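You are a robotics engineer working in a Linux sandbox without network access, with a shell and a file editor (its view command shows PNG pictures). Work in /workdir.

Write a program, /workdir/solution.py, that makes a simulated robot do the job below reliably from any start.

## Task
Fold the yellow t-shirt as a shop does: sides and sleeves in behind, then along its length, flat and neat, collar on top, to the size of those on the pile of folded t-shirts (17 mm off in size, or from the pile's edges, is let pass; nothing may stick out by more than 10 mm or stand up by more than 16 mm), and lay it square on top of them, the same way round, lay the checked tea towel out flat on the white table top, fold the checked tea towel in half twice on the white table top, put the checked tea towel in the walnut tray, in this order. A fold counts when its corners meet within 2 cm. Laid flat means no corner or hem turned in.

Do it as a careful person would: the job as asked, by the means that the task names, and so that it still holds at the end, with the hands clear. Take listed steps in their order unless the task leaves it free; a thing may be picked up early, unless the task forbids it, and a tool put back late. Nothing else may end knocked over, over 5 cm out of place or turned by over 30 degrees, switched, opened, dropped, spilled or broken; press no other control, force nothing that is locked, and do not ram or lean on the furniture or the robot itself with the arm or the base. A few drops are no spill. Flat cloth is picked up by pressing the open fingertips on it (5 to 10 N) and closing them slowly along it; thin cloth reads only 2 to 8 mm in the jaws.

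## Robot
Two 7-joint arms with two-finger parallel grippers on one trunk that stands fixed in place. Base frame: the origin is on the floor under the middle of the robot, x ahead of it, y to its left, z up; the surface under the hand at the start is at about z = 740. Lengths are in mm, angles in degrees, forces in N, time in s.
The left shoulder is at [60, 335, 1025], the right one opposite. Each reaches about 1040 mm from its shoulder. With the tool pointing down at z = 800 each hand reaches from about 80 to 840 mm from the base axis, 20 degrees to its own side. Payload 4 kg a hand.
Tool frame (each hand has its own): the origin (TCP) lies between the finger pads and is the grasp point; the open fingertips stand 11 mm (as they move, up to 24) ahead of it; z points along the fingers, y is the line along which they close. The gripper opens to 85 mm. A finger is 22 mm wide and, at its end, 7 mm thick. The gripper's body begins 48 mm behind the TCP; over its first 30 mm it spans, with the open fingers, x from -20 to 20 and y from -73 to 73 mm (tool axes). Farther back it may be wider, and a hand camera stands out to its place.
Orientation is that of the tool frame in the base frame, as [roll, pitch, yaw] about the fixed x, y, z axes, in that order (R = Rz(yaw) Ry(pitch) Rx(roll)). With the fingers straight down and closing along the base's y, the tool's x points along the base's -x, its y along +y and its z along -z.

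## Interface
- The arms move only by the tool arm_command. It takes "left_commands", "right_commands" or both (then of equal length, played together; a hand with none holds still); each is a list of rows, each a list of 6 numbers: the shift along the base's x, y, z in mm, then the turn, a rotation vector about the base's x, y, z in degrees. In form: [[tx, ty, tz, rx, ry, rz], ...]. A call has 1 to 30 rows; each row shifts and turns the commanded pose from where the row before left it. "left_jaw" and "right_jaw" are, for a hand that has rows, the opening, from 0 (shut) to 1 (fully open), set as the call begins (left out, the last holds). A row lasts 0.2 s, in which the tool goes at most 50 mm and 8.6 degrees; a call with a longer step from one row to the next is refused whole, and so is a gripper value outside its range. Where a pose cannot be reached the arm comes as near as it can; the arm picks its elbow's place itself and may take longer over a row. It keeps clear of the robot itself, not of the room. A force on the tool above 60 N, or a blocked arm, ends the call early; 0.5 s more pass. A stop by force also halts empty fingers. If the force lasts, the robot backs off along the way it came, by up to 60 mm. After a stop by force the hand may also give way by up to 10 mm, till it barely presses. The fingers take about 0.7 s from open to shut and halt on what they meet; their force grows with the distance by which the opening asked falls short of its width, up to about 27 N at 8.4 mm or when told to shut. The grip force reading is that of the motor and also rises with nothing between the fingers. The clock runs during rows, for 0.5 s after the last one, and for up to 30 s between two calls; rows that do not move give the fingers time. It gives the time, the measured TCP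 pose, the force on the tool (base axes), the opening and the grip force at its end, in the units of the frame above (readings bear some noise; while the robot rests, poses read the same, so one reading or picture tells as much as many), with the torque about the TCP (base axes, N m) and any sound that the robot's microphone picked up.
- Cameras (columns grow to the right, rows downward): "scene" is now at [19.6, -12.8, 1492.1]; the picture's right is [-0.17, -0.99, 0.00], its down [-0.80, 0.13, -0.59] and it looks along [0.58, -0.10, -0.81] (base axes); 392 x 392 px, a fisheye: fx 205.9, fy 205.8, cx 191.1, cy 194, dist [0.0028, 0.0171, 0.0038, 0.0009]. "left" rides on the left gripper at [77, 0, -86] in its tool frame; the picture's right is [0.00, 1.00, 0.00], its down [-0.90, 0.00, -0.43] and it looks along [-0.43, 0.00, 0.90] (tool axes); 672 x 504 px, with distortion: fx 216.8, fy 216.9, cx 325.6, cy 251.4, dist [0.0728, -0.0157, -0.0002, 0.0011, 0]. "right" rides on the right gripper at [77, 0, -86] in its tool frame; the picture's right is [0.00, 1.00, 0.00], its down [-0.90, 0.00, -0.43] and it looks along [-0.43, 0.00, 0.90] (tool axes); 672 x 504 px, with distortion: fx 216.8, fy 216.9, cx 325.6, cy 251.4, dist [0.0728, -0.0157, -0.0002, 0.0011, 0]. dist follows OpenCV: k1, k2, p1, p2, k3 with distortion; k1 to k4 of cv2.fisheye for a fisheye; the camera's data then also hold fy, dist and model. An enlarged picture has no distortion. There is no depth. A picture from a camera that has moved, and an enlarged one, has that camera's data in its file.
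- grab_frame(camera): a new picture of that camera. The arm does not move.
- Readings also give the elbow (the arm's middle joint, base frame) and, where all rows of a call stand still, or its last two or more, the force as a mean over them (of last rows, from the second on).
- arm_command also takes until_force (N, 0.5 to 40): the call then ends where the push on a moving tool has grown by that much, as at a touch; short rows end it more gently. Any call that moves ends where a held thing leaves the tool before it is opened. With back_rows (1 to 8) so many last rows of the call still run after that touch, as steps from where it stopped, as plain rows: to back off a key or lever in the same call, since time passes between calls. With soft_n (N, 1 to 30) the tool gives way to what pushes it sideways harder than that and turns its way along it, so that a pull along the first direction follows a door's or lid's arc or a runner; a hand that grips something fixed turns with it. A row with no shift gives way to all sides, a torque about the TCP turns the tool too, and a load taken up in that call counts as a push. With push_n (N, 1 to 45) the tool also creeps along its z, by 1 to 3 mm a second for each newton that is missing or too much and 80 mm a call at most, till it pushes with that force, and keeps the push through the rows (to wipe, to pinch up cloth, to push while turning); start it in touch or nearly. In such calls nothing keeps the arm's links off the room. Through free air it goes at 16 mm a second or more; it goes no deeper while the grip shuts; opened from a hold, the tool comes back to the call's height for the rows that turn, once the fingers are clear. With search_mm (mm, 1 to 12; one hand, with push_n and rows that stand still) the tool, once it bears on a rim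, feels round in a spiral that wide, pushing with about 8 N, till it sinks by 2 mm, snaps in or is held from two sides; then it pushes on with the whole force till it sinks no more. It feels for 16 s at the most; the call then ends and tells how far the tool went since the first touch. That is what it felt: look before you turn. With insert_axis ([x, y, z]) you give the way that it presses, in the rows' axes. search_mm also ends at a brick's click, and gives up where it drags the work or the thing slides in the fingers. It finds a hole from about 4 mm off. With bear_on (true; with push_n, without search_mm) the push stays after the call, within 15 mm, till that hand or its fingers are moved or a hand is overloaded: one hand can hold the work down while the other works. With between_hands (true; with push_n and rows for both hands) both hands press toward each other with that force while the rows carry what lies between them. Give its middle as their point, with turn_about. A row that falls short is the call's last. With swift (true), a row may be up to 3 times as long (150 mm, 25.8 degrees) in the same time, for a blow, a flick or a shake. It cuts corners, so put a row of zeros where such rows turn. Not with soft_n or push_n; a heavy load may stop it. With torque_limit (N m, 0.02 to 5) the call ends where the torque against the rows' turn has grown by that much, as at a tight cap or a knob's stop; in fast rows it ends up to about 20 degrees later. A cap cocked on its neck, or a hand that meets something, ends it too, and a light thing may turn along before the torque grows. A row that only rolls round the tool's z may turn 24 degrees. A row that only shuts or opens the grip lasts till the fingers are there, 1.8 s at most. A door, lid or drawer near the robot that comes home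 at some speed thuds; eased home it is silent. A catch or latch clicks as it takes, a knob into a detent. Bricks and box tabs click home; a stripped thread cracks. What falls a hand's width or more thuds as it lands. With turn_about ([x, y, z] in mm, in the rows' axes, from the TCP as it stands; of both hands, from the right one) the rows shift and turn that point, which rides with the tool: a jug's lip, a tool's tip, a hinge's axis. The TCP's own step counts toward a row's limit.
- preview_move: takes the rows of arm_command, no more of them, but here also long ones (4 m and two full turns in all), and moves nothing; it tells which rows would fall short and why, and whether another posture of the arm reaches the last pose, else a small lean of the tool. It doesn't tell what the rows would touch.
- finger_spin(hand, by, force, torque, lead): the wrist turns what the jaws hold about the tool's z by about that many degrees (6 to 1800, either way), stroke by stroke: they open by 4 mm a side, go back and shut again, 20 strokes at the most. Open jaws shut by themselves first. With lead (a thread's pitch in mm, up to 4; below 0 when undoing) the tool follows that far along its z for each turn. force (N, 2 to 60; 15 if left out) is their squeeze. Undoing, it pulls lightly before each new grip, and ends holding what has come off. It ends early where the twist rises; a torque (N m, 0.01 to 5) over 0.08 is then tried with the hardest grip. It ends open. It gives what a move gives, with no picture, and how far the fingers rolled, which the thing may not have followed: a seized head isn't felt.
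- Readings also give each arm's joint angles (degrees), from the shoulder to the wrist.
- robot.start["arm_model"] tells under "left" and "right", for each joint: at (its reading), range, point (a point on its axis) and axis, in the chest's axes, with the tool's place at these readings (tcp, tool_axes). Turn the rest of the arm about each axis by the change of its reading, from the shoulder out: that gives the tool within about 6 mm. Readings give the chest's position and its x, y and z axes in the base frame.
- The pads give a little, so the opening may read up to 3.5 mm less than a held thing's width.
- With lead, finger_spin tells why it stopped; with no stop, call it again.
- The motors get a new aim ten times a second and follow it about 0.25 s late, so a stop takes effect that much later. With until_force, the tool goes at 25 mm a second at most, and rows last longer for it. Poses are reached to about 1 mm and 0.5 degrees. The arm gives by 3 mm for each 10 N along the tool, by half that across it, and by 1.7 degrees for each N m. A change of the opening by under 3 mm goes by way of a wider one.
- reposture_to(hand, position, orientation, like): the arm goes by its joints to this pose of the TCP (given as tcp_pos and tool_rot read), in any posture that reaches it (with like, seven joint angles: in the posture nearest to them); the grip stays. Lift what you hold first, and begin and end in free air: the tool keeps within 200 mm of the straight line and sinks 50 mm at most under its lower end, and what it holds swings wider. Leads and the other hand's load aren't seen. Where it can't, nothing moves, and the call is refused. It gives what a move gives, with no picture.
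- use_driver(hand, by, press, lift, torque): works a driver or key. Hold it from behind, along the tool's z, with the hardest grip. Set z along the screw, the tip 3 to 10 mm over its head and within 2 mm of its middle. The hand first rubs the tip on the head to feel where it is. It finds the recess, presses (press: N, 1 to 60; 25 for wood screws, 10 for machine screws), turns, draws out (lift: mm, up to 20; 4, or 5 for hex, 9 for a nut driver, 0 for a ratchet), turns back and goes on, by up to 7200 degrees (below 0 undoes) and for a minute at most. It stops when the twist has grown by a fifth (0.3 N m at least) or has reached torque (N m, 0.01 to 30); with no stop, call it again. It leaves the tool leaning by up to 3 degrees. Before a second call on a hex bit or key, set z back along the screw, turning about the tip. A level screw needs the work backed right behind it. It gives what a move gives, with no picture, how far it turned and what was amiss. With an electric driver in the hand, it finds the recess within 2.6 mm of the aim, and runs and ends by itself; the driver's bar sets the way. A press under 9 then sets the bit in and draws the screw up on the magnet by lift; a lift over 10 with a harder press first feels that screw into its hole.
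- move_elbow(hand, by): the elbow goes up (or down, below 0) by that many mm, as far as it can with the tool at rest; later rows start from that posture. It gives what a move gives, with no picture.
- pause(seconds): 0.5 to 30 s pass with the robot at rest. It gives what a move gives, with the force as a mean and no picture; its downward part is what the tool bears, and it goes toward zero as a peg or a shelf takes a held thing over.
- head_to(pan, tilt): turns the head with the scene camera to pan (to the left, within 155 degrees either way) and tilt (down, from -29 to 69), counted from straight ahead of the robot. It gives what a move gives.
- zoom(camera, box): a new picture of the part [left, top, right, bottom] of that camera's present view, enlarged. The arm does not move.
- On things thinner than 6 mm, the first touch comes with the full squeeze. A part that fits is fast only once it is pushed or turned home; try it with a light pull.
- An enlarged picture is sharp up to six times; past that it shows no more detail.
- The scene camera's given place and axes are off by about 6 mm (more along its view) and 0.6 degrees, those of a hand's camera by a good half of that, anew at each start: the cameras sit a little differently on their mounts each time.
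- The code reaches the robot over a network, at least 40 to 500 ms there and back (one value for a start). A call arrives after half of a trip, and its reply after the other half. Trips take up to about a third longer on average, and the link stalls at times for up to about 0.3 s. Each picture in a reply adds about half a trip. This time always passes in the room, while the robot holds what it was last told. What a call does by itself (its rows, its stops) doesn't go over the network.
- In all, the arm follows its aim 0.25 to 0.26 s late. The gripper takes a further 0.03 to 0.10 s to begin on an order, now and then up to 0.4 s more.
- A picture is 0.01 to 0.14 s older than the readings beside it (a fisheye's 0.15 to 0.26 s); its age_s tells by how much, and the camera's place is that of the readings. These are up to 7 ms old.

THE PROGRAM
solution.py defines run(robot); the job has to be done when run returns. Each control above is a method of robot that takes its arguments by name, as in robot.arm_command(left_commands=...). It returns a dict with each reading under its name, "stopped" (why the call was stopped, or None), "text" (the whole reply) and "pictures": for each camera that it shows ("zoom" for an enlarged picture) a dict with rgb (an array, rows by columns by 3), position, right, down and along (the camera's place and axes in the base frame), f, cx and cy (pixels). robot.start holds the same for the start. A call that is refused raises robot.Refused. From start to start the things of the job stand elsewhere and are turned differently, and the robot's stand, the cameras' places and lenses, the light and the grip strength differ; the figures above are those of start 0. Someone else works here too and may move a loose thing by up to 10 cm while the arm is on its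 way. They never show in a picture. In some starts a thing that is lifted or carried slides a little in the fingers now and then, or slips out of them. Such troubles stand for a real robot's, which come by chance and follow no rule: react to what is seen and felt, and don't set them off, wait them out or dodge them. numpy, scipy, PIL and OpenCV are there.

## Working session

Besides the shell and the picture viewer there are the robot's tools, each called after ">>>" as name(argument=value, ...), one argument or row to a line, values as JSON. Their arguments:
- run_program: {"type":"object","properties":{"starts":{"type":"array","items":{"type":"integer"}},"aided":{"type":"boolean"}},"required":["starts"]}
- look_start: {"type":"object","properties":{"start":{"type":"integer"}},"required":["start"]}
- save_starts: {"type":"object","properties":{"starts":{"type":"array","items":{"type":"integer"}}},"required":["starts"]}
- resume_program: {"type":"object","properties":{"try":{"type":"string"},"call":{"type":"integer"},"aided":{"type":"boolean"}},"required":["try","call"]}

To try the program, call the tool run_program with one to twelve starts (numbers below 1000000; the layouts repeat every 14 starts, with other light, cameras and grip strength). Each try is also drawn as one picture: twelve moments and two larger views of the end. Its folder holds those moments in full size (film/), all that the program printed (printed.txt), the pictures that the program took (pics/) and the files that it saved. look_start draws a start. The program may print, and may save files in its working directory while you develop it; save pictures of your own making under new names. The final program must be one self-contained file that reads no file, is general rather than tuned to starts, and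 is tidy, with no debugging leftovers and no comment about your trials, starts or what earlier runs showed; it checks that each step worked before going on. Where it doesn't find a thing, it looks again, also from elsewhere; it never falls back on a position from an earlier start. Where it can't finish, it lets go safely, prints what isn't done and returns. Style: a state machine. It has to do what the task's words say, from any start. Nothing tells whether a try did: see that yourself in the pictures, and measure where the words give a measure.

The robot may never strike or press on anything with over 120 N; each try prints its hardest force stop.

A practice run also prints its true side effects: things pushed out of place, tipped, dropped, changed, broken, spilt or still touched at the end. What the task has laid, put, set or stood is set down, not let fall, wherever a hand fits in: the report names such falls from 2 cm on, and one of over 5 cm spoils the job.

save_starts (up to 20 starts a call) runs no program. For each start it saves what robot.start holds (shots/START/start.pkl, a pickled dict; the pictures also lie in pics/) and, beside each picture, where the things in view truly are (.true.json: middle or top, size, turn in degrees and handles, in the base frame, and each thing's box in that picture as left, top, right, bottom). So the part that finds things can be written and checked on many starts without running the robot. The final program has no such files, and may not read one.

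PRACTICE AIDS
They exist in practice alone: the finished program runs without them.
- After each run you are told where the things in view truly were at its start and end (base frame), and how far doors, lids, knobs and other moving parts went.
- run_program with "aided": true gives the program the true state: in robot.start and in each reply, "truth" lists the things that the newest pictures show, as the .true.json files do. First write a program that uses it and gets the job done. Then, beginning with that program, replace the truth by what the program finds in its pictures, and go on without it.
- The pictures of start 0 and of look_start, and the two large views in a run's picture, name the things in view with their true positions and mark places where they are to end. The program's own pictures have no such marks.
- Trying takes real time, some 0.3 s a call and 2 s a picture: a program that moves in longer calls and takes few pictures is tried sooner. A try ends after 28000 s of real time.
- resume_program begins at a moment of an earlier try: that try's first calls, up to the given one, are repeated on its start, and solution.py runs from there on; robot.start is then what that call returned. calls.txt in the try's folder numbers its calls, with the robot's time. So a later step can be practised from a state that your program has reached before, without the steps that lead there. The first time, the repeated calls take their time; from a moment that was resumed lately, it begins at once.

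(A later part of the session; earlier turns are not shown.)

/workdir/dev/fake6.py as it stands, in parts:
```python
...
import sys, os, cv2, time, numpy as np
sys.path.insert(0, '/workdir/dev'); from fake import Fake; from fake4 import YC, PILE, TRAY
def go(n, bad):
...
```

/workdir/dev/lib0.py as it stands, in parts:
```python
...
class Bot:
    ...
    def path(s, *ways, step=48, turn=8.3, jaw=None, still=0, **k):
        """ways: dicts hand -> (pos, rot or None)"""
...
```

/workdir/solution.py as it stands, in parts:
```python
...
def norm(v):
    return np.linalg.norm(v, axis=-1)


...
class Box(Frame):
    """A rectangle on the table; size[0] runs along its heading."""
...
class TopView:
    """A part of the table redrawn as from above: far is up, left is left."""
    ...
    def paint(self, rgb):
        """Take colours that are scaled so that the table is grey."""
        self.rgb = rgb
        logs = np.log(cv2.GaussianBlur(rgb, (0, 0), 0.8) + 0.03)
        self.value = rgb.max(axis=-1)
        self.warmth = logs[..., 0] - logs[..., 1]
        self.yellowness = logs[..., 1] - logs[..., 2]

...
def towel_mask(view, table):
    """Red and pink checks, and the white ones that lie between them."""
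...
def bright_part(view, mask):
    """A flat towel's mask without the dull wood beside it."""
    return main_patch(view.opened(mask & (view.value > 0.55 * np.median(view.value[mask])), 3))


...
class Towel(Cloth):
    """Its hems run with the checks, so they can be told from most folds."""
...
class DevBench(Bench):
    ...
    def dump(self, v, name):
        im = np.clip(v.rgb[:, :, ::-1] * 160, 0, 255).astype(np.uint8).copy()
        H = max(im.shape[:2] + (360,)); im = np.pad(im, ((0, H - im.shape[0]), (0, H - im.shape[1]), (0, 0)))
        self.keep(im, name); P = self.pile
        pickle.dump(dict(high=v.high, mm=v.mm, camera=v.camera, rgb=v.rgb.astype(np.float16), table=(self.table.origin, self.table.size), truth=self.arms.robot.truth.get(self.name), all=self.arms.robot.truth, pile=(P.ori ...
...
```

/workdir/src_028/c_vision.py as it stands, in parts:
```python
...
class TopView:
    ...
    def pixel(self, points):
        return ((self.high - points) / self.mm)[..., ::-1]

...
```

View /workdir/viz/m.jpg

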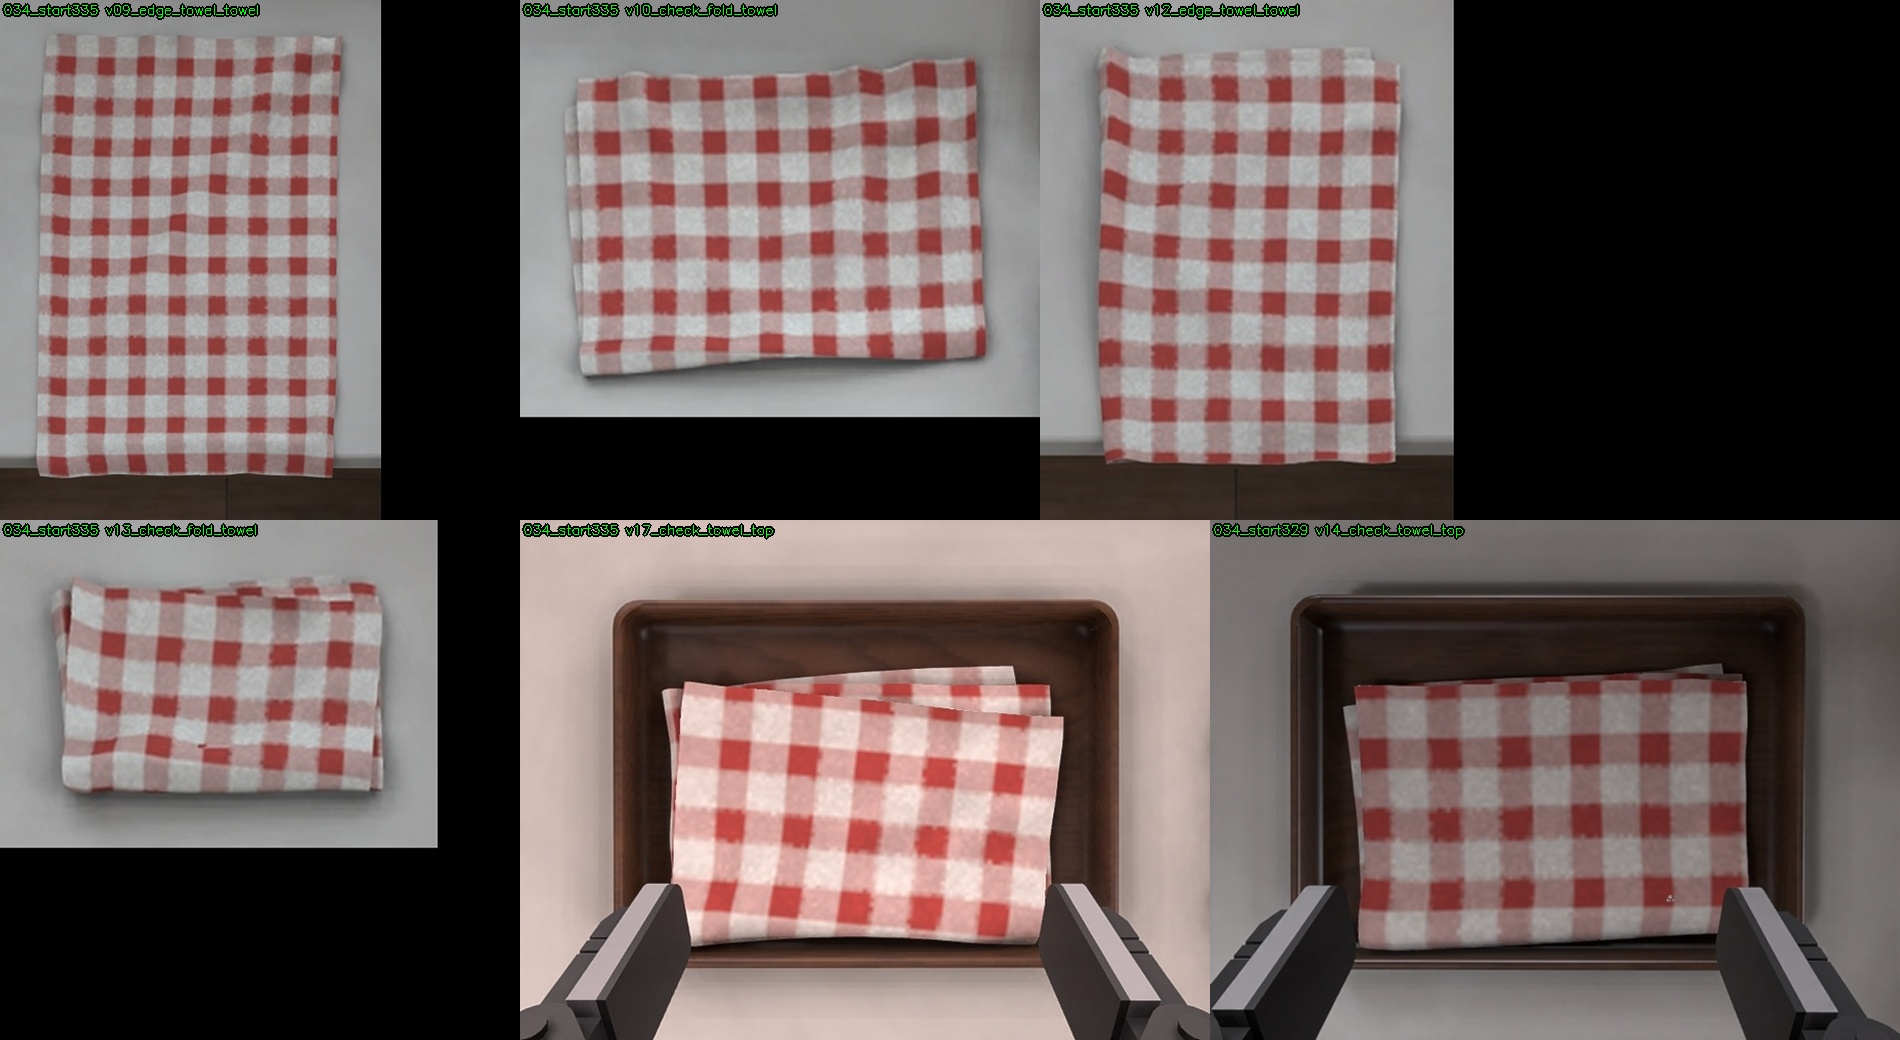

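```bash
cd /workdir; cat /tmp/tr.py; cat dev/e15.py dev/e16.py; ls runs | tail -20; for r in runs/03[0-3]*; do echo == $r; grep -E "^RES" $r/log.txt | cut -c1-170; done
```

```text
import numpy as np,sys
def show(D):
  R=[]
  for s,(m,c) in D.items():
    c=np.array(c,float); d=c.mean(0)[:2]-m; a=np.arctan2(d[1],d[0])-np.arctan2(-109,73); A=np.array([[np.cos(a),np.sin(a),0],[-np.sin(a),np.cos(a),0],[0,0,1]])
    b=np.argmin([2*c[i,2]+c[3-i,2]-c[i^1,2] for i in range(4)]); r=(c[[3-b,b^2,b^1]]-c[b])@A.T; R.append(r)
    print(s,np.round(r).astype(int).tolist(),'max3d %.1f xy %.1f'%(np.linalg.norm(c[:,None]-c,axis=-1).max(),np.linalg.norm((c[:,None]-c)[...,:2],axis=-1).max()))
  print(np.median(R,0).round(1).tolist())
if __name__=='__main__': show({309:((798,-307),[[912,-255,748],[907,-244,751],[906,-250,758],[909,-255,747]]),310:((685,45),[[609,-57,749],[612,-58,753],[608,-53,756],[609,-55,747]]),312:((713,-241),[[651,-352,751],[654,-353,753],[651,-347,756],[650,-351,748]]),313:((575,-42),[[680,-110,747],[669,-121,765],[677,-111,765],[668,-107,759]]),314:((730,-182),[[664,-290,748],[661,-289,753],[655,-283,756],[664,-287,747]]),315:((775,-356),[[809,-477,761],[820,-468,751],[815,-475,753],[815,-477,755]]),316:((747,-306),[[785,-424,747],[778,-409,762],[794,-424,755],[790,-421,752]]),317:((674,-17),[[770,-97,747],[765,-96,764],[769,-94,763],[753,-85,754]]),318:((556,-185),[[464,-267,747],[460,-268,752],[459,-272,748],[469,-270,747]]),319:((732,-219),[[801,-321,752],[805,-322,749],[804,-321,747],[798,-325,762]])})
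class Bench(Bench):
    def old_take(self, points, least_width, scoop):
        """Take an end that overhangs the table's edge from the left and the right. Gives the points taken."""
        arms = self.arms
        arms.move(from_sides(points, 110), from_sides(points, 20), jaws=dict.fromkeys(HANDS, 72), rest=SETTLE)
        arms.sync()
        if arms.move(from_sides(points, -15, step=5), until_force=6)["stopped"] and arms.at["left"][2] > -6:
            raise Setback("the fingers do not get past the table's edge")
        arms.move(*(from_sides(points, height) for height in (-15, -15, -4)), jaws=dict.fromkeys(HANDS, 38))
        arms.move(jaws=dict.fromkeys(HANDS, 0), rest=1)
        arms.sync()
        if min(map(arms.width, HANDS)) < least_width:
            self.leave_by_sides(0)
            raise Setback("a layer is missing from the fingers")
        return np.array([arms.at[hand][:2] for hand in HANDS])

class J(TowelJob):
    def quick(self):
        b = self.bench; b.state = 'q'; self.arms.withdraw(); b.calibrate(); v = b.overview(); b.pile_height = 42
        self.tray_home = b.see_tray(v); self.pile_home = b.see_pile(v); b.choose_zone()
    def corners(self, tag):
        c = np.array(self.arms.robot.truth[TW]['own_corners']); b = self.bench; b.state = tag
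        p = c[getattr(self, 'i', 0)]
        b.keep(b.eye.picture(np.array([p + 30, p - 30])).data['rgb'][:, :, ::-1], 'z')
        c = np.array(self.arms.robot.truth[TW]['own_corners']) - [0, 0, 740]; print(tag, rnd(c[0] - c[3]), rnd(c[1] - c[2]), rnd(c[:, 2])); return c
def exp(robot):
    j = J(robot); j.quick(); a = j.arms; b = j.bench
    b.take_by_sides = b.old_take; skim = b.skim
    def rel(tag):
        b.eye.picture(np.array([[450, -100, 740], [800, 250, 740.]])); c = np.array(robot.truth[TW]['own_corners']) - [0, 0, 740]
        print(tag, rnd(c), round(norm(c[:, None] - c).max()))
    def logged(*x): rel('before'); skim(*x); rel('after')
    b.skim = logged
    def stop(): raise Stop('end')
    j.fetch_tray = stop
    j.see_folded_towel(); j.run('halve_towel')
class Bench(Bench):
    def old_take(self, points, least_width, scoop):
        """Take an end that overhangs the table's edge from the left and the right. Gives the points taken."""
        arms = self.arms
        arms.move(from_sides(points, 110), from_sides(points, 20), jaws=dict.fromkeys(HANDS, 72), rest=SETTLE)
        arms.sync()
        if arms.move(from_sides(points, -15, step=5), until_force=6)["stopped"] and arms.at["left"][2] > -6:
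            raise Setback("the fingers do not get past the table's edge")
        arms.move(*(from_sides(points, height) for height in (-15, -15, -4)), jaws=dict.fromkeys(HANDS, 38))
        arms.move(jaws=dict.fromkeys(HANDS, 0), rest=1)
        arms.sync()
        if min(map(arms.width, HANDS)) < least_width:
            self.leave_by_sides(0)
            raise Setback("a layer is missing from the fingers")
        return np.array([arms.at[hand][:2] for hand in HANDS])

class J(TowelJob):
    def quick(self):
        b = self.bench; b.state = 'q'; self.arms.withdraw(); b.calibrate(); v = b.overview(); b.pile_height = 42
        self.tray_home = b.see_tray(v); self.pile_home = b.see_pile(v); b.choose_zone()
    def corners(self, tag):
        c = np.array(self.arms.robot.truth[TW]['own_corners']); b = self.bench; b.state = tag
        p = c[getattr(self, 'i', 0)]
        b.keep(b.eye.picture(np.array([p + 30, p - 30])).data['rgb'][:, :, ::-1], 'z')
        c = np.array(self.arms.robot.truth[TW]['own_corners']) - [0, 0, 740]; print(tag, rnd(c[0] - c[3]), rnd(c[1] - c[2]), rnd(c[:, 2])); return c
def exp(robot):
    j = J(robot); j.quick(); a = j.arms; b = j.bench
    b.take_by_sides = b.old_take; skim = b.skim
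    def rel(tag):
        b.eye.picture(np.array([[450, -100, 740], [800, 250, 740.]])); c = np.array(robot.truth[TW]['own_corners']) - [0, 0, 740]
        print(tag, rnd(c), round(norm(c[:, None] - c).max()))
    def test(corners, height):
        def at(beyond, above, **extra):
            return {**{hand: pose(corner + beyond * ray(45 * SIDE[hand]), above, 135 * SIDE[hand]) for hand, corner in corners.items()}, **extra}
        def hs(tag):
            keep = dict(a.at); a.sync(); print(tag, [rnd(a.at[h][2], 1) for h in HANDS], [rnd(a.reading[h + '_joint angles'][2], 1) for h in HANDS], [rnd(a.at[h][4:]) for h in HANDS]); a.at = keep
        rel('before')
        a.move(at(-48, 75), at(-48, 27), jaws=dict.fromkeys(HANDS, 8), rest=3); hs('27')
        for i in range(2): a.move(at(-48, 27), rest=1); hs('27')
        a.sync()
        for h in (8, 6):
            a.move(at(-48, 27), at(-48, h, step=8), rest=1); hs(h); a.move(at(-10, h, step=6)); hs(h); a.move(at(22, h, step=6)); hs(h); a.move(at(26, 40), at(-48, 40)); rel('after')
        raise Stop('end')
    b.skim = test
    j.see_folded_towel(); j.run('halve_towel')
029_start316
029_start317
029_start318
029_start319
030_start245
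031_start245
032_start245
033_start245
034_start320
034_start321
034_start322
034_start323
034_start324
034_start325
034_start326
034_start329
034_start333
034_start335
034_start338
034_start343
== runs/030_start245
RES q p1 c19 0.98 top 9 [-424, 1, -15] [-433, -2, -16] x [331, 339] z [-14, -7, 9, 1]
RES halve_t p2 c33 0.51 top 11 [-1, -6, 4] [-2, -2, 0] x [760, 761] z [5, 5, 5, 1]
== runs/031_start245
RES q p1 c19 0.98 top 9 [-424, 1, -15] [-433, -2, -16] x [331, 339] z [-14, -7, 9, 1]
RES halve_t p2 c32 0.5 top 19 [-5, -4, 18] [-2, 4, 0] x [760, 762] z [19, 6, 6, 1]
== runs/032_start245
RES q p1 c19 0.98 top 9 [-424, 1, -15] [-433, -2, -16] x [331, 339] z [-14, -7, 9, 1]
RES check_f p2 c36 0.51 top 11 [0, -1, 9] [-1, 2, 2] x [787, 787] z [10, 7, 5, 1]
RES edge_to p3 c46 0.5 top 11 [-1, 0, 9] [1, 2, 2] x [377, 378] z [10, 7, 5, 1]
RES edge_to p4 c55 0.51 top 11 [-1, 1, 10] [0, 1, 2] x [330, 330] z [11, -2, -4, 1]
RES check_f p5 c71 0.26 top 19 rel [[0, 0, 6], [4, 3, 8], [-4, -4, 7], [0, 0, 1]] MAX 11 mean [620, -66]
RES edge_to p6 c80 0.24 top 19 rel [[1, 0, 6], [4, 4, 8], [-5, -4, 7], [1, 0, 1]] MAX 12 mean [464, -64]
== runs/033_start245
RES q p1 c19 0.98 top 9 [-424, 1, -15] [-433, -2, -16] x [331, 339] z [-14, -7, 9, 1]
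```

```bash
cd /workdir; cat src/d_towel_vision.py; cat src/c_vision.py
```

```text
# ---------------------------------------------------------------- reading the towel

def towel_mask(view, table):
    """Red and pink checks, and the white ones that lie between them."""
    red = view.opened(red_checks(view) & (table.beyond(view.points) < 60), 1.5)
    tinted = (view.warmth > 0.14) & (view.yellowness < 0.55 * view.warmth)
    tinted &= view.grown(red, 1.3 * CHECK) & (view.value > 0.45) | view.grown(red, 3 * CHECK) & (view.value > 0.75)
    half = round(0.68 * CHECK / view.mm)
    padded = np.pad(view.opened(tinted, 1).astype(np.uint8), half + 1)
    bridged = padded.copy()
    for angle in range(0, 180, 10):
        line = np.zeros((2 * half + 1, 2 * half + 1), np.uint8)
        end = np.round(half * ray(angle)).astype(int)
        cv2.line(line, (half - end).tolist(), (half + end).tolist(), 1)
        bridged |= cv2.morphologyEx(padded, cv2.MORPH_CLOSE, line | line[::-1, ::-1])
    return main_patch(bridged[half + 1:-half - 1, half + 1:-half - 1] > 0, red)


def bright_part(view, mask):
    """A flat towel's mask without the dull wood beside it."""
    return main_patch(view.opened(mask & (view.value > 0.55 * np.median(view.value[mask])), 3))


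def with_white_hems(view, mask, table):
    """The mask, grown to the smoothest line along which the brightness steps down to the table."""
    border = view.outline(view.closed(mask, 6), 1.5)
    normals = unit(ndimage.gaussian_filter1d(outward(border), 4, axis=0, mode="wrap"))
    offsets = np.arange(-3, 15, 0.5)

    def across(shift):
        return border[:, None] + (offsets + shift)[:, None] * normals[:, None]

    red = np.log(view.blurred(view.rgb[..., 0], 0.7) + 0.05)
    step = np.clip(view.read(red, across(-1.5)) - view.read(red, across(1.5)), 0, 0.25)
    not_table_edge = (table.beyond(across(5)) < 0) | (table.beyond(across(-6)) > 0)
    score = step * not_table_edge - 0.002 * abs(offsets)
    score -= np.clip(view.read(view.warmth * (view.value > 0.55), across(3)) - 0.1, 0, 0.2)
    bend = 0.03 * abs(offsets - offsets[:, None])
    totals = [score[0]]
    for row in score[1:]:
        totals.append(row + (totals[-1] - bend).max(axis=1))
    chosen = [totals[-1].argmax()]
    for total in totals[-2::-1]:
        chosen.append((total - bend[chosen[-1]]).argmax())
    return view.filled(border + (offsets[chosen[::-1], None] - view.mm) * normals)


class Cloth:
    """A cloth as it is seen lying on the table."""

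    STEP = 2.0

    def __init__(self, view, mask, near_height=1.0, far_height=2.0):
        self.view, self.mask = view, mask
        self.border = view.footprint(mask, near_height, far_height)
        self.area = cv2.contourArea(self.border.astype(np.float32))
        self.centre = view.points[mask].mean(axis=0)

    def extreme(self, direction):
        return self.border[(self.border @ direction).argmax()]

    def closest(self, point):
        return self.border[norm(self.border - point).argmin()]

    def inward(self, point, radius=45.0):
        """Direction from a point of the outline into the cloth."""
        cloth = self.view.points[self.mask]
        near = cloth[norm(cloth - point) < radius]
        return unit((near.mean(axis=0) if len(near) else self.centre) - point)

    def tip_grip(self, tip, depth):
        """(point, yaw) for a pinch across a tip of the outline."""
        inward = self.inward(tip)
        return tip + depth * inward, heading(inward)

    def crossing(self, frame, aside):
        """Where the cloth begins and ends on a line that runs along a frame's heading."""
        local = frame.local(self.border)
        along = local[abs(local[:, 1] - aside) < 6, 0]
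        if not len(along):
            raise Setback("the cloth is not where it is to be folded")
        return along.min(), along.max()

    def side(self, frame, sign, spare=(30, 55)):
        """The line that the left (1) or right (-1) side follows in a frame, and how far it strays from it."""
        local = frame.local(self.border)
        low, high = local.min(axis=0), local.max(axis=0)
        local = local[(local[:, 0] > low[0] + spare[0]) & (local[:, 0] < high[0] - spare[1])]
        local = local[sign * (local[:, 1] - (low[1] + high[1]) / 2) > 0]
        if len(local) < 20:
            raise Setback("the cloth has lost its shape")
        line = np.polyfit(*local.T, 1)
        return line, abs(local[:, 1] - np.polyval(line, local[:, 0])).max()


class Towel(Cloth):
    """Its hems run with the checks, so they can be told from most folds."""

    def __init__(self, view, mask, table, thickness=2.0):
        super().__init__(view, with_white_hems(view, mask, table), thickness / 3, thickness)
        down, right = np.gradient(view.blurred(np.sqrt(np.clip(view.warmth, 0.02, 1)), 1.5))
        slope = (down + 1j * right) * ~view.grown(~self.mask, 4)
        weave = slope ** 4 / (abs(slope) ** 2 + 1e-12)
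        self.weave = [view.blurred(part, 3) for part in (weave.real, weave.imag, abs(weave))]
        self.box = fit_box(self.border)
        diagonals = ray(self.box.angle + np.arange(45, 360, 90))
        self.corners = special.softmax(diagonals @ self.border.T / 2, axis=1) @ self.border

    def along(self, index, mm):
        """The point that far along the outline from one of its points."""
        return self.border[(index + np.round(np.divide(mm, self.STEP)).astype(int)) % len(self.border)]

    def tips(self):
        """Indices of the points at which the outline turns sharply."""
        index = np.arange(len(self.border))
        turn = sum(wrap(heading(self.along(index, mm) - self.border) - heading(self.border - self.along(index, -mm)))
                   for mm in (16, 32, 48)) / 3
        return index[(turn == ndimage.maximum_filter1d(turn, 41, mode="wrap")) & (turn > 28)]

    def with_checks(self, start, end):
        """1 where the checks just inside a stretch of the outline run along it, 0 where they run askew."""
        strip = np.linspace(start, end, 40)[:, None] + np.arange(4, 30, 3)[:, None] * left_of(unit(end - start))
        real, imaginary, total = (self.view.read(part, strip).sum() for part in self.weave)
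        askew = wrap(heading([real, imaginary]) / 4 - heading(end - start), 90)
        return np.exp(-(askew / 12) ** 2) * min(1.0, np.hypot(real, imaginary) / (0.14 * total + 1e-9))

    def corner_likeness(self, tip):
        a, b, c, d = self.along(tip, [-70, -14, 14, 70])
        square = np.exp(-((wrap(heading(d - c) - heading(b - a)) - 90) / 28) ** 2)
        return square * min(self.with_checks(a, b), self.with_checks(c, d))

    def hem_likeness(self, first, last):
        """From 0 to 1, how much the outline from one tip to another is straight and runs with the checks."""
        start, end = self.border[[first, last]]
        between = np.roll(self.border, -first, axis=0)[:(last - first) % len(self.border) + 1]
        bulge = -Frame(start, heading(end - start)).local(between)[:, 1]
        thirds = between[np.linspace(0, len(between) - 1, 4).astype(int)]
        checks = np.mean([self.with_checks(*part) for part in itertools.pairwise(thirds)])
        return checks * np.exp(-(bulge.max() / 32) ** 2 - (bulge.min() / 55) ** 2)

    def hems(self):
        """(score, end, end) for the stretches that may be a whole hem, likeliest first."""
        corner = {tip: self.corner_likeness(tip) for tip in self.tips()}
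        found = []
        for first, last in itertools.permutations(corner, 2):
            length = norm(self.border[first] - self.border[last])
            if 190 < length < TOWEL_SIZE[0] + 20:
                whole = np.exp(-(abs(length + 8 - TOWEL_SIZE).min() / 28) ** 2)
                ends = corner[first] + corner[last] + 0.7 * whole + length / 1400
                found.append((ends * self.hem_likeness(first, last), *self.border[[first, last]]))
        return sorted(found, key=lambda hem: -hem[0])

    def side_lengths(self):
        """Between the corners: a row of length and width for each pair of opposite sides."""
        return norm(self.corners - np.roll(self.corners, -1, axis=0)).reshape(2, 2)

    def side_lines(self):
        """The lines that the ends (0) and the sides (1) of the box follow, by (axis, sign)."""
        local = self.box.local(self.border)
        lines = {}
        for axis, sign in itertools.product((0, 1), (1, -1)):
            side = local[(sign * local[:, axis] > 0) & (abs(local[:, 1 - axis]) < 0.35 * self.box.size[1 - axis])]
            lines[axis, sign] = np.polyfit(side[:, 1 - axis], side[:, axis], 1)
        return lines

    def skew(self):
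        """By how much the first diagonal is longer than the second, going by the sides and by the corners."""
        slant = sum(slope for slope, _ in self.side_lines().values())
        by_sides = slant * TOWEL_SIZE.prod() / norm(TOWEL_SIZE)
        return 0.6 * by_sides - 0.4 * np.diff(norm(self.corners[:2] - self.corners[2:]))[0]

    def bluntness(self):
        """By how much each corner is broader than a right angle would be."""
        tips = (Frame(corner, self.box.angle + 45 + 90 * i).local(self.border) for i, corner in enumerate(self.corners))
        return np.array([np.ptp(tip[tip[:, 0] > -9, 1]) / 2 - 9 for tip in tips])

    def end(self, way):
        """The two corners that lie toward a heading, the one with the greater y first."""
        corners = np.array([self.extreme(ray(way + turn)) for turn in (45, -45)])
        return corners[np.argsort(-corners[:, 1])]

    def corner_losses(self):
        """How far the cloth falls short of each point at which two of its sides would meet."""
        local, lines = self.box.local(self.border), self.side_lines()
        losses = []
        for a, b in ((1, 1), (-1, 1), (-1, -1), (1, -1)):
            meet = np.linalg.solve([[1, -lines[0, a][0]], [-lines[1, b][0], 1]], [lines[0, a][1], lines[1, b][1]])
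            losses.append(((meet - local) @ unit([a, b])).min())
        return np.array(losses)


# ---------------------------------------------------------------- head camera

class Picture:
    """An enlarged picture, which has no distortion, with its camera's corrected place."""

    def __init__(self, data, correction):
        self.data = data
        self.position = data["position"] + correction[:3]
        axes = np.array([data["right"], data["down"], data["along"]])
        self.axes = Rotation.from_rotvec(correction[3:], degrees=True).apply(axes)

    def pixels(self, points):
        seen = (points - self.position) @ self.axes.T
        return seen[..., :2] / seen[..., 2:] * self.data["f"] + [self.data["cx"], self.data["cy"]]

    def colours(self, points):
        """Colours at a grid of points in space, and which of the points are in the picture."""
        rgb = self.data["rgb"]
        pixels = self.pixels(points).astype(np.float32)
        inside = ((pixels >= 0) & (pixels <= np.array(rgb.shape[1::-1]) - 1)).all(axis=-1)
        return cv2.remap(rgb, pixels, None, cv2.INTER_CUBIC, borderMode=cv2.BORDER_REPLICATE), inside


class TopView:
    """A part of the table redrawn as from above: far is up, left is left."""

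    def __init__(self, low, high, mm, height, camera):
        self.high, self.mm, self.height, self.camera = np.array(high, float), mm, height, camera
        self.shape = tuple(np.ceil((self.high - low) / mm).astype(int))
        self.points = self.high - np.moveaxis(np.indices(self.shape), 0, -1) * mm
        self.rgb = self.value = self.warmth = self.yellowness = None

    def paint(self, rgb):
        """Take colours that are scaled so that the table is grey."""
        self.rgb = rgb
        logs = np.log(cv2.GaussianBlur(rgb, (0, 0), 0.8) + 0.03)
        self.value = rgb.max(axis=-1)
        self.warmth = logs[..., 0] - logs[..., 1]
        self.yellowness = logs[..., 1] - logs[..., 2]

    def place(self, columns_rows):
        return self.high - np.asarray(columns_rows, float)[..., ::-1] * self.mm

    def pixel(self, points):
        return ((self.high - points) / self.mm)[..., ::-1]

    def read(self, image, points):
        at = np.moveaxis(self.pixel(np.atleast_2d(points))[..., ::-1], -1, 0)
        return ndimage.map_coordinates(image, at, order=0 if image.dtype == bool else 1, mode="nearest")

    def disc(self, radius):
        size = 2 * max(1, round(radius / self.mm)) + 1
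        return cv2.getStructuringElement(cv2.MORPH_ELLIPSE, (size, size))

    def opened(self, mask, radius):
        return cv2.morphologyEx(mask.astype(np.uint8), cv2.MORPH_OPEN, self.disc(radius)) > 0

    def closed(self, mask, radius):
        return cv2.morphologyEx(mask.astype(np.uint8), cv2.MORPH_CLOSE, self.disc(radius)) > 0

    def grown(self, mask, radius):
        return cv2.dilate(mask.astype(np.uint8), self.disc(radius)) > 0

    def blurred(self, image, sigma):
        return cv2.GaussianBlur(image.astype(np.float32), (0, 0), sigma / self.mm)

    def filled(self, polygon):
        corners = np.round(self.pixel(polygon) * 8).astype(np.int32)
        return cv2.fillPoly(np.zeros(self.shape, np.uint8), [corners], 1, shift=3) > 0

    def area(self, mask):
        return mask.sum() * self.mm ** 2

    def outline(self, mask, step=2.0):
        """The mask's border, counter-clockwise as seen from above."""
        contours, _ = cv2.findContours(mask.astype(np.uint8), cv2.RETR_EXTERNAL, cv2.CHAIN_APPROX_NONE)
        border = self.place(max(contours, key=cv2.contourArea)[:, 0])
        if cv2.contourArea(border.astype(np.float32), oriented=True) < 0:
            border = border[::-1]
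        border = resample(ndimage.gaussian_filter1d(border, 1.5, axis=0, mode="wrap"), step)
        return border + outward(border) * self.mm / 2

    def at_height(self, points, height):
        """Where things seen at these points are, if they are that high over the table."""
        shrink = (self.camera[2] - np.asarray(height, float)) / (self.camera[2] - self.height)
        return self.camera[:2] + (points - self.camera[:2]) * shrink[..., None]

    def footprint(self, mask, near_height, far_height):
        """Outline of a thick thing: its near side is seen at its foot, its far side at its top."""
        border = self.outline(mask)
        facing = (outward(border) * unit(border - self.camera[:2])).sum(axis=1)
        return self.at_height(border, np.interp(facing, [-0.15, 0.15], [near_height, far_height]))


def outward(border, reach=3):
    return -left_of(unit(np.roll(border, -reach, axis=0) - np.roll(border, reach, axis=0)))


def main_patch(mask, weight=None):
    """The connected part of a mask with the most weight, holes filled."""
    labels, count = ndimage.label(mask)
    if count == 0:
        return mask
    sums = ndimage.sum_labels(mask if weight is None else weight, labels, range(1, count + 1))
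    return ndimage.binary_fill_holes(labels == 1 + sums.argmax())


class Eye:
    """Looks with the head camera, which is aimed once and then calibrated on the fingertips."""

    def __init__(self, arms):
        self.arms = arms
        self.correction = np.zeros(6)
        self.grey = None
        arms.call("head_to", pan=0, tilt=50)
        self.wide = arms.call("grab_frame", camera="scene")["pictures"]["scene"]

    def camera(self):
        """The camera's place, its height counted from the table."""
        return self.wide["position"] + self.correction[:3] - [0, 0, self.arms.table_z]

    def picture(self, points):
        """An enlarged picture that shows these points in space."""
        wide = self.wide
        seen = (points - wide["position"]) @ np.array([wide["right"], wide["down"], wide["along"]]).T
        angle = np.arctan2(norm(seen[:, :2]), seen[:, 2])
        bent = angle * (1 + sum(k * angle ** (2 * i + 2) for i, k in enumerate(wide["dist"])))
        pixels = unit(seen[:, :2]) * bent[:, None] * wide["f"] + [wide["cx"], wide["cy"]]
        middle = (pixels.min(axis=0) + pixels.max(axis=0)) / 2
        half = max(28, np.ptp(pixels, axis=0).max() / 2 + 4)
        box = np.clip(np.r_[middle - half, middle + half], 0, len(wide["rgb"])).round()
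        reply = self.arms.call("zoom", camera="scene", box=box.astype(int).tolist())
        return Picture(reply["pictures"]["zoom"], self.correction)

    def top_view(self, low, high, mm=1.0, height=0.0, tile=400.0):
        """Put a top view together from pictures that each show about tile mm of the table."""
        low, high = np.array(low, float), np.array(high, float)
        counts = np.ceil((high - low) / [1.25 * tile, tile]).astype(int)
        pictures = []
        for cell in np.ndindex(*counts):
            corners = low + (cell + np.array([[0, 0], [0, 1], [1, 0], [1, 1]])) * (high - low) / counts
            pictures.append(self.picture(np.c_[corners, [self.arms.table_z + height] * 4]))
        return self.compose(pictures, TopView(low, high, mm, height, self.camera()))

    def compose(self, pictures, view):
        points = np.dstack([view.points, np.full(view.shape, self.arms.table_z + view.height)])
        rgb = np.zeros(view.shape + (3,), np.float32)
        nearest = np.full(view.shape, np.inf)
        for picture in pictures:
            colours, inside = picture.colours(points)
            off_centre = np.abs(picture.pixels(points) - len(picture.data["rgb"]) / 2).max(axis=-1)
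            better = inside & (off_centre < nearest)
            rgb[better], nearest[better] = colours[better], off_centre[better]
        view.paint(rgb / self.table_colour(rgb[np.isfinite(nearest)]).astype(np.float32))
        return view

    def table_colour(self, colours):
        """The table's colour among these: the commonest bright tint at first, later the like of it."""
        colours = colours[::5] + 1.0
        tints = -np.diff(np.log(colours), axis=1)
        if self.grey is None:
            bright = colours.min(axis=1) >= np.median(colours.min(axis=1))
            self.grey = np.median(colours[bright], axis=0)
        alike = norm(tints + np.diff(np.log(self.grey))) < 0.08
        return np.median(colours[alike], axis=0) if alike.mean() > 0.03 else self.grey

    def fingertip(self, hand):
        """(picture data, true point, its pixel) for the end of the dark line between the shut pads."""
        tip, turn = self.arms.measured(hand)
        side, across, down = turn.as_matrix().T
        mark, mm = tip - 11 * side, 0.25
        picture = self.picture(mark + np.array([[-25], [25]]))
        grid = np.arange(-45, 30, mm)[:, None, None] * down + np.arange(-30, 30, mm)[:, None] * across
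        grey = cv2.GaussianBlur(picture.colours(mark + grid)[0].mean(axis=-1), (0, 0), 1) + 8
        ridge = np.minimum(np.roll(grey, 9, axis=1), np.roll(grey, -9, axis=1)) - grey
        ridge[:, :9] = ridge[:, -9:] = 0
        row, column = np.unravel_index(ndimage.uniform_filter1d(ridge, 72, axis=0).argmax(), ridge.shape)
        line = ridge[:, max(0, column - 2):column + 3].max(axis=1)
        strength = np.median(line[max(0, row - 30):row + 30])
        if strength < 0.12 * grey[row, column]:
            return None
        end = row + np.argmax(np.cumsum(line[row:] - strength / 2))
        return picture.data, mark, picture.pixels(mark + grid[end, column])

    def calibrate(self, sightings):
        def errors(correction):
            misses = [(Picture(data, correction).pixels(mark) - pixel) / data["f"] * norm(mark - data["position"])
                      for data, mark, pixel in sightings]
            return np.r_[np.ravel(misses) / 0.6, correction / [7, 7, 7, 0.7, 0.7, 0.7]]

        self.correction = optimize.least_squares(errors, self.correction, loss="soft_l1", f_scale=1.5).x


# ---------------------------------------------------------------- finding things

def fit_box(border):
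    """The rectangle that a roughly rectangular outline follows; its heading runs along its length."""
    (x, y), size, angle = cv2.minAreaRect(border.astype(np.float32))
    box = Box((x, y), angle, size) if size[0] >= size[1] else Box((x, y), angle + 90, size[::-1])

    def errors(v):
        return Box(v[:2], v[2], v[3:]).beyond(border)

    v = optimize.least_squares(errors, np.r_[box.origin, box.angle, box.size], loss="cauchy", f_scale=2).x
    return Box(v[:2], v[2], v[3:])


def bounding_box(border, angle):
    local = Frame((0, 0), angle).local(border)
    middle = (local.min(axis=0) + local.max(axis=0)) / 2
    return Box(Frame((0, 0), angle).world(middle), angle, np.ptp(local, axis=0))


def find_table(view):
    xs, ys = np.moveaxis(view.points, -1, 0)
    plain = (np.hypot(view.warmth, view.yellowness) < 0.1) & (view.value > 0.45)
    white = main_patch(view.opened(plain & (xs < xs.max() - 150), 8))
    if view.area(white) < 2e5:
        raise Setback("the white table top is not in view")
    near = np.median(np.where(white, xs, np.inf).min(axis=0)[white.any(axis=0)]) + 14
    right, left = (sign * np.median(np.where(white, sign * ys, np.inf).min(axis=1)[white.any(axis=1)])
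                   for sign in (1, -1))
    return Box((near + TABLE_DEPTH / 2, (left + right) / 2), 0, (TABLE_DEPTH, left - right))


def shirt_mask(view, table):
    yellow = (view.yellowness > 0.45) & (view.yellowness > 1.5 * view.warmth) & (view.warmth > -0.1)
    return main_patch(view.opened(yellow & (table.beyond(view.points) < 60), 1.5))


def red_checks(view):
    return (view.warmth > 0.55) & (view.yellowness < 0.4 * view.warmth) & (view.value > 0.45)


def find_tray(view, table):
    brown = (view.warmth > 0.12) & (view.yellowness > -0.2) & (view.yellowness < 0.55) & (view.value < 0.8)
    brown &= table.beyond(view.points) < 8
    wood = main_patch(view.opened(ndimage.binary_fill_holes(view.closed(brown, 3)), 12), view.opened(brown, 16))
    if view.area(wood) < 2.5e4:
        raise Setback("the tray is not in view")
    hull = cv2.convexHull(view.points[wood].astype(np.float32))[:, 0]
    return fit_box(view.footprint(view.filled(hull), 0, TRAY_HEIGHT))


def collar_first(border):
    """The rectangle round a folded shirt, headed toward the end that the shoulders and neck notch."""
    angle = fit_box(border).angle
    for _ in range(2):
        box = bounding_box(border, angle)
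        local = box.local(border)
        sides = [local[(abs(local[:, 0]) < 0.36 * box.size[0]) & (sign * local[:, 1] > 0.3 * box.size[1])]
                 for sign in (1, -1)]
        slopes = [np.polyfit(*side.T, 1)[0] for side in sides if len(side) > 5]
        angle += np.degrees(np.arctan(np.mean(slopes or [0])))
    box = bounding_box(border, angle)
    local = box.local(border)
    notch = [-box.beyond(border[sign * local[:, 0] > 0.3 * box.size[0]]).mean() for sign in (1, -1)]
    return bounding_box(border, wrap(angle + (180 if notch[1] > notch[0] else 0)))


def pile_colours(view, table):
    return (np.hypot(view.warmth, view.yellowness) > 0.2) & (view.warmth < 0) & (table.beyond(view.points) < -8)


def find_pile(view, table, height):
    cool = pile_colours(view, table)
    pile = main_patch(view.opened(cool, 12))
    if view.area(pile) < 2e4:
        raise Setback("the pile is not in view")
    hue = np.degrees(np.arctan2(view.yellowness, -view.warmth))
    top = main_patch(view.opened(cool & view.grown(pile, 12) & (abs(hue - np.median(hue[pile])) < 35), 2))
    return collar_first(view.footprint(top, height - 11, height - 11))
```

```bash
cd /workdir; cp -r src src_034; cat dev/sh.py | head -30; cat /tmp/ed.py; ls runs/0{21,23,25,27,28,34}_*/v*check_towel_towel.pkl | wc -l; ls runs/0{21,23,25,27,28,34}_*/v*check_fold_towel.pkl | wc -l
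```

```text
import sys, glob, pickle, numpy as np, cv2
sys.path.insert(0,'/workdir')
import solution as S
def load(f):
    P=pickle.load(open(f,'rb')); rgb=P['rgb'].astype(np.float32)
    v=S.TopView(P['high']-(np.array(rgb.shape[:2])-0.5)*P['mm'],P['high'],P['mm'],0,P['camera']); v.paint(rgb)
    T=S.Box(P['table'][0],0,P['table'][1]); return S.Shirt(v,S.shirt_mask(v,T)),P
if __name__=='__main__':
    ims=[]
    for f in sys.argv[1:]:
        s,P=load(f); v=s.view
        top=s.fit("collar","shoulder","chest"); w=s.fit(*S.PATTERN)
        t='a%d c%.2f s%.2f ch%.2f %s'%(s.area/1e3,s.match(top,'collar'),s.match(top,'shoulder'),s.match(top,'chest'),'P'*int(s.print_shows))
        t2='%.2f %.2f %.2f'%(s.match(w,'chest'),s.match(w,'hem','waist'),s.match(w,'shoulder','collar'))
        im=np.clip(v.rgb[:,:,::-1]*160,0,255).astype(np.uint8).copy()
        for part in ('collar','shoulder','chest'):
            for p in v.pixel(top.world(S.pattern_edge(part)[:,:2])): cv2.circle(im,tuple(p.round().astype(int).tolist()),3,(255,0,0),-1)
        im=np.pad(im,((60,700),(0,700),(0,0)))[:640,:640].copy()
        cv2.putText(im,f.split('start')[1][:7]+' '+t,(2,22),0,.85,(0,255,0),2); cv2.putText(im,t2,(2,50),0,.85,(0,255,0),2)
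        ims.append(cv2.resize(im,(300,300),interpolation=cv2.INTER_AREA))
    while len(ims)%7: ims.append(ims[0]*0)
    cv2.imwrite('viz/m.jpg',np.vstack([np.hstack(ims[i:i+7]) for i in range(0,len(ims),7)]))

def edit(p, *pairs):
    s = open(p).read()
    for a, b in pairs:
        assert s.count(a) == 1, (p, a)
        s = s.replace(a, b)
    open(p, 'w').write(s)
def between(p, a, b, new):
    s = open(p).read(); i = s.index(a); j = s.index(b, i); open(p, 'w').write(s[:i] + new + s[j:])
38
115
```

```bash
cd /workdir; cat > dev/fan.py <<'E'
import sys, glob, pickle, numpy as np, cv2
sys.path.insert(0,'/workdir')
import solution as S
from solution import *
def load(f):
    P=pickle.load(open(f,'rb')); rgb=P['rgb'].astype(np.float32)
    v=S.TopView(P['high']-(np.array(rgb.shape[:2])-0.5)*P['mm'],P['high'],P['mm'],0,P['camera']); v.paint(rgb)
    T=S.Box(P['table'][0],0,P['table'][1]); m=bright_part(v,towel_mask(v,T))
    return Towel(v,m,T,4),P
def one(f):
    try: t,P=load(f)
    except Exception as e: return None
    if not P['truth']: return None
    c=np.array(P['truth']['own_corners']); o=P['truth']['lies_open']
    d=norm((c[:,None]-c)[...,:2]).max() if o<0.36 else max(norm((c[0]-c[3])[:2]),norm((c[1]-c[2])[:2]))
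    d3=norm((c[:,None]-c)).max() if o<0.36 else max(norm((c[0]-c[3])),norm((c[1]-c[2])))
    t.weave=None
    return f,o,d,d3,t,c
if __name__=='__main__':
    from multiprocessing import Pool
    fs=sorted(sum([glob.glob('runs/0%d_*/v*check_fold_towel.pkl'%r) for r in (21,23,25,26,27,28,34)],[]))
    with Pool(8) as p: R=[r for r in p.map(one,fs) if r]
    pickle.dump(R,open('/tmp/fan.pkl','wb'))
    for q in (0,1):
        print('quartered' if q else 'halved')
        print(' '.join('%s_%s:%d/%d'%(r[0][6:8],r[0].split('start')[1][:3],r[2],r[3]) for r in R if (r[1]<0.36)==q and r[1]<0.7))
E
time python3 dev/fan.py; nproc
```

```text
halved
21_156:7/8 21_156:7/8 21_161:4/6 21_161:4/6 21_165:4/4 21_167:18/18 21_167:17/17 21_167:8/9 21_167:8/9 21_167:17/18 21_170:11/15 21_170:11/15 21_170:21/21 21_170:21/21 21_175:15/15 21_179:5/5 21_179:5/5 21_181:4/4 21_181:5/5 23_184:41/42 23_184:35/44 23_193:7/7 23_195:22/22 23_198:45/45 23_203:12/12 23_207:12/12 23_209:42/42 23_212:21/21 23_212:19/19 23_217:5/5 23_223:3/3 25_226:6/6 25_231:4/17 25_235:8/15 25_237:4/12 25_240:6/7 25_245:8/21 25_249:7/10 25_251:4/20 25_254:12/18 25_259:3/9 25_263:9/17 25_265:7/20 27_266:4/4 27_268:12/12 27_269:2/4 27_270:5/14 27_271:14/18 27_272:5/13 27_273:3/7 27_274:5/15 27_275:4/5 27_276:4/7 27_278:10/11 28_291:5/9 28_293:6/11 28_296:4/7 28_301:5/7 28_305:5/5 34_321:5/8 34_324:8/14 34_329:6/6 34_335:22/22 34_343:10/13
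quartered
21_156:12/12 21_156:13/13 21_161:12/15 21_167:10/10 21_167:9/9 21_170:21/21 21_170:21/21 21_170:22/26 21_179:14/15 21_179:15/16 21_181:8/9 21_181:7/7 23_193:13/13 23_195:47/47 23_203:15/15 23_207:10/14 23_217:6/7 23_223:12/12 25_226:7/12 25_231:3/7 25_235:11/17 25_237:8/13 25_240:6/14 25_245:8/10 25_249:18/23 25_251:18/18 25_254:7/20 25_259:9/18 25_263:7/15 25_265:9/13 26_249:12/12 27_266:14/18 27_268:14/14 27_269:12/13 27_270:5/15 27_271:23/23 27_272:9/14 27_273:5/12 27_274:16/18 27_275:8/13 27_276:10/12 27_278:22/22 28_291:7/15 28_293:10/12 28_301:14/16 28_305:6/12 34_321:8/13 34_324:8/11 34_329:9/14 34_335:37/37 34_343:13/14
2
real	0m6.431s
user	0m10.219s
sys	0m1.603s
```

```bash
cd /workdir; cat > /tmp/f2.py <<'E'
import sys; sys.path.insert(0,'/workdir/dev')
from fan import *
R=pickle.load(open('/tmp/fan.pkl','rb'))
Q=sorted([r for r in R if r[1]<0.36],key=lambda r:-r[2])[:24]
ims=[]
for f,o,d,d3,t,c in Q:
    v=t.view; im=np.clip(v.rgb[:,:,::-1]*170,0,255).astype(np.uint8); K=4
    im=cv2.resize(im,None,fx=K,fy=K,interpolation=cv2.INTER_CUBIC)
    px=lambda p:((v.pixel(p)+.5)*K).round().astype(int)
    for p in px(t.border): cv2.circle(im,tuple(p.tolist()),1,(0,255,0),-1)
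    for p in px(c[:,:2]): cv2.circle(im,tuple(p.tolist()),3,(255,0,0),-1)
    x,y=px(c[:,:2].mean(0)); im=np.pad(im,((200,200),(200,200),(0,0)))[y+90:y+370,x+10:x+310].copy()
    cv2.putText(im,'%s %d/%d'%(f.split('start')[1][:3],d,d3),(2,22),0,.7,(0,255,255),2); ims.append(im)
cv2.imwrite('viz/m.jpg',np.vstack([np.hstack(ims[i:i+6]) for i in range(0,len(ims),6)]))
E
python3 /tmp/f2.py
```

```text
(no output)
```

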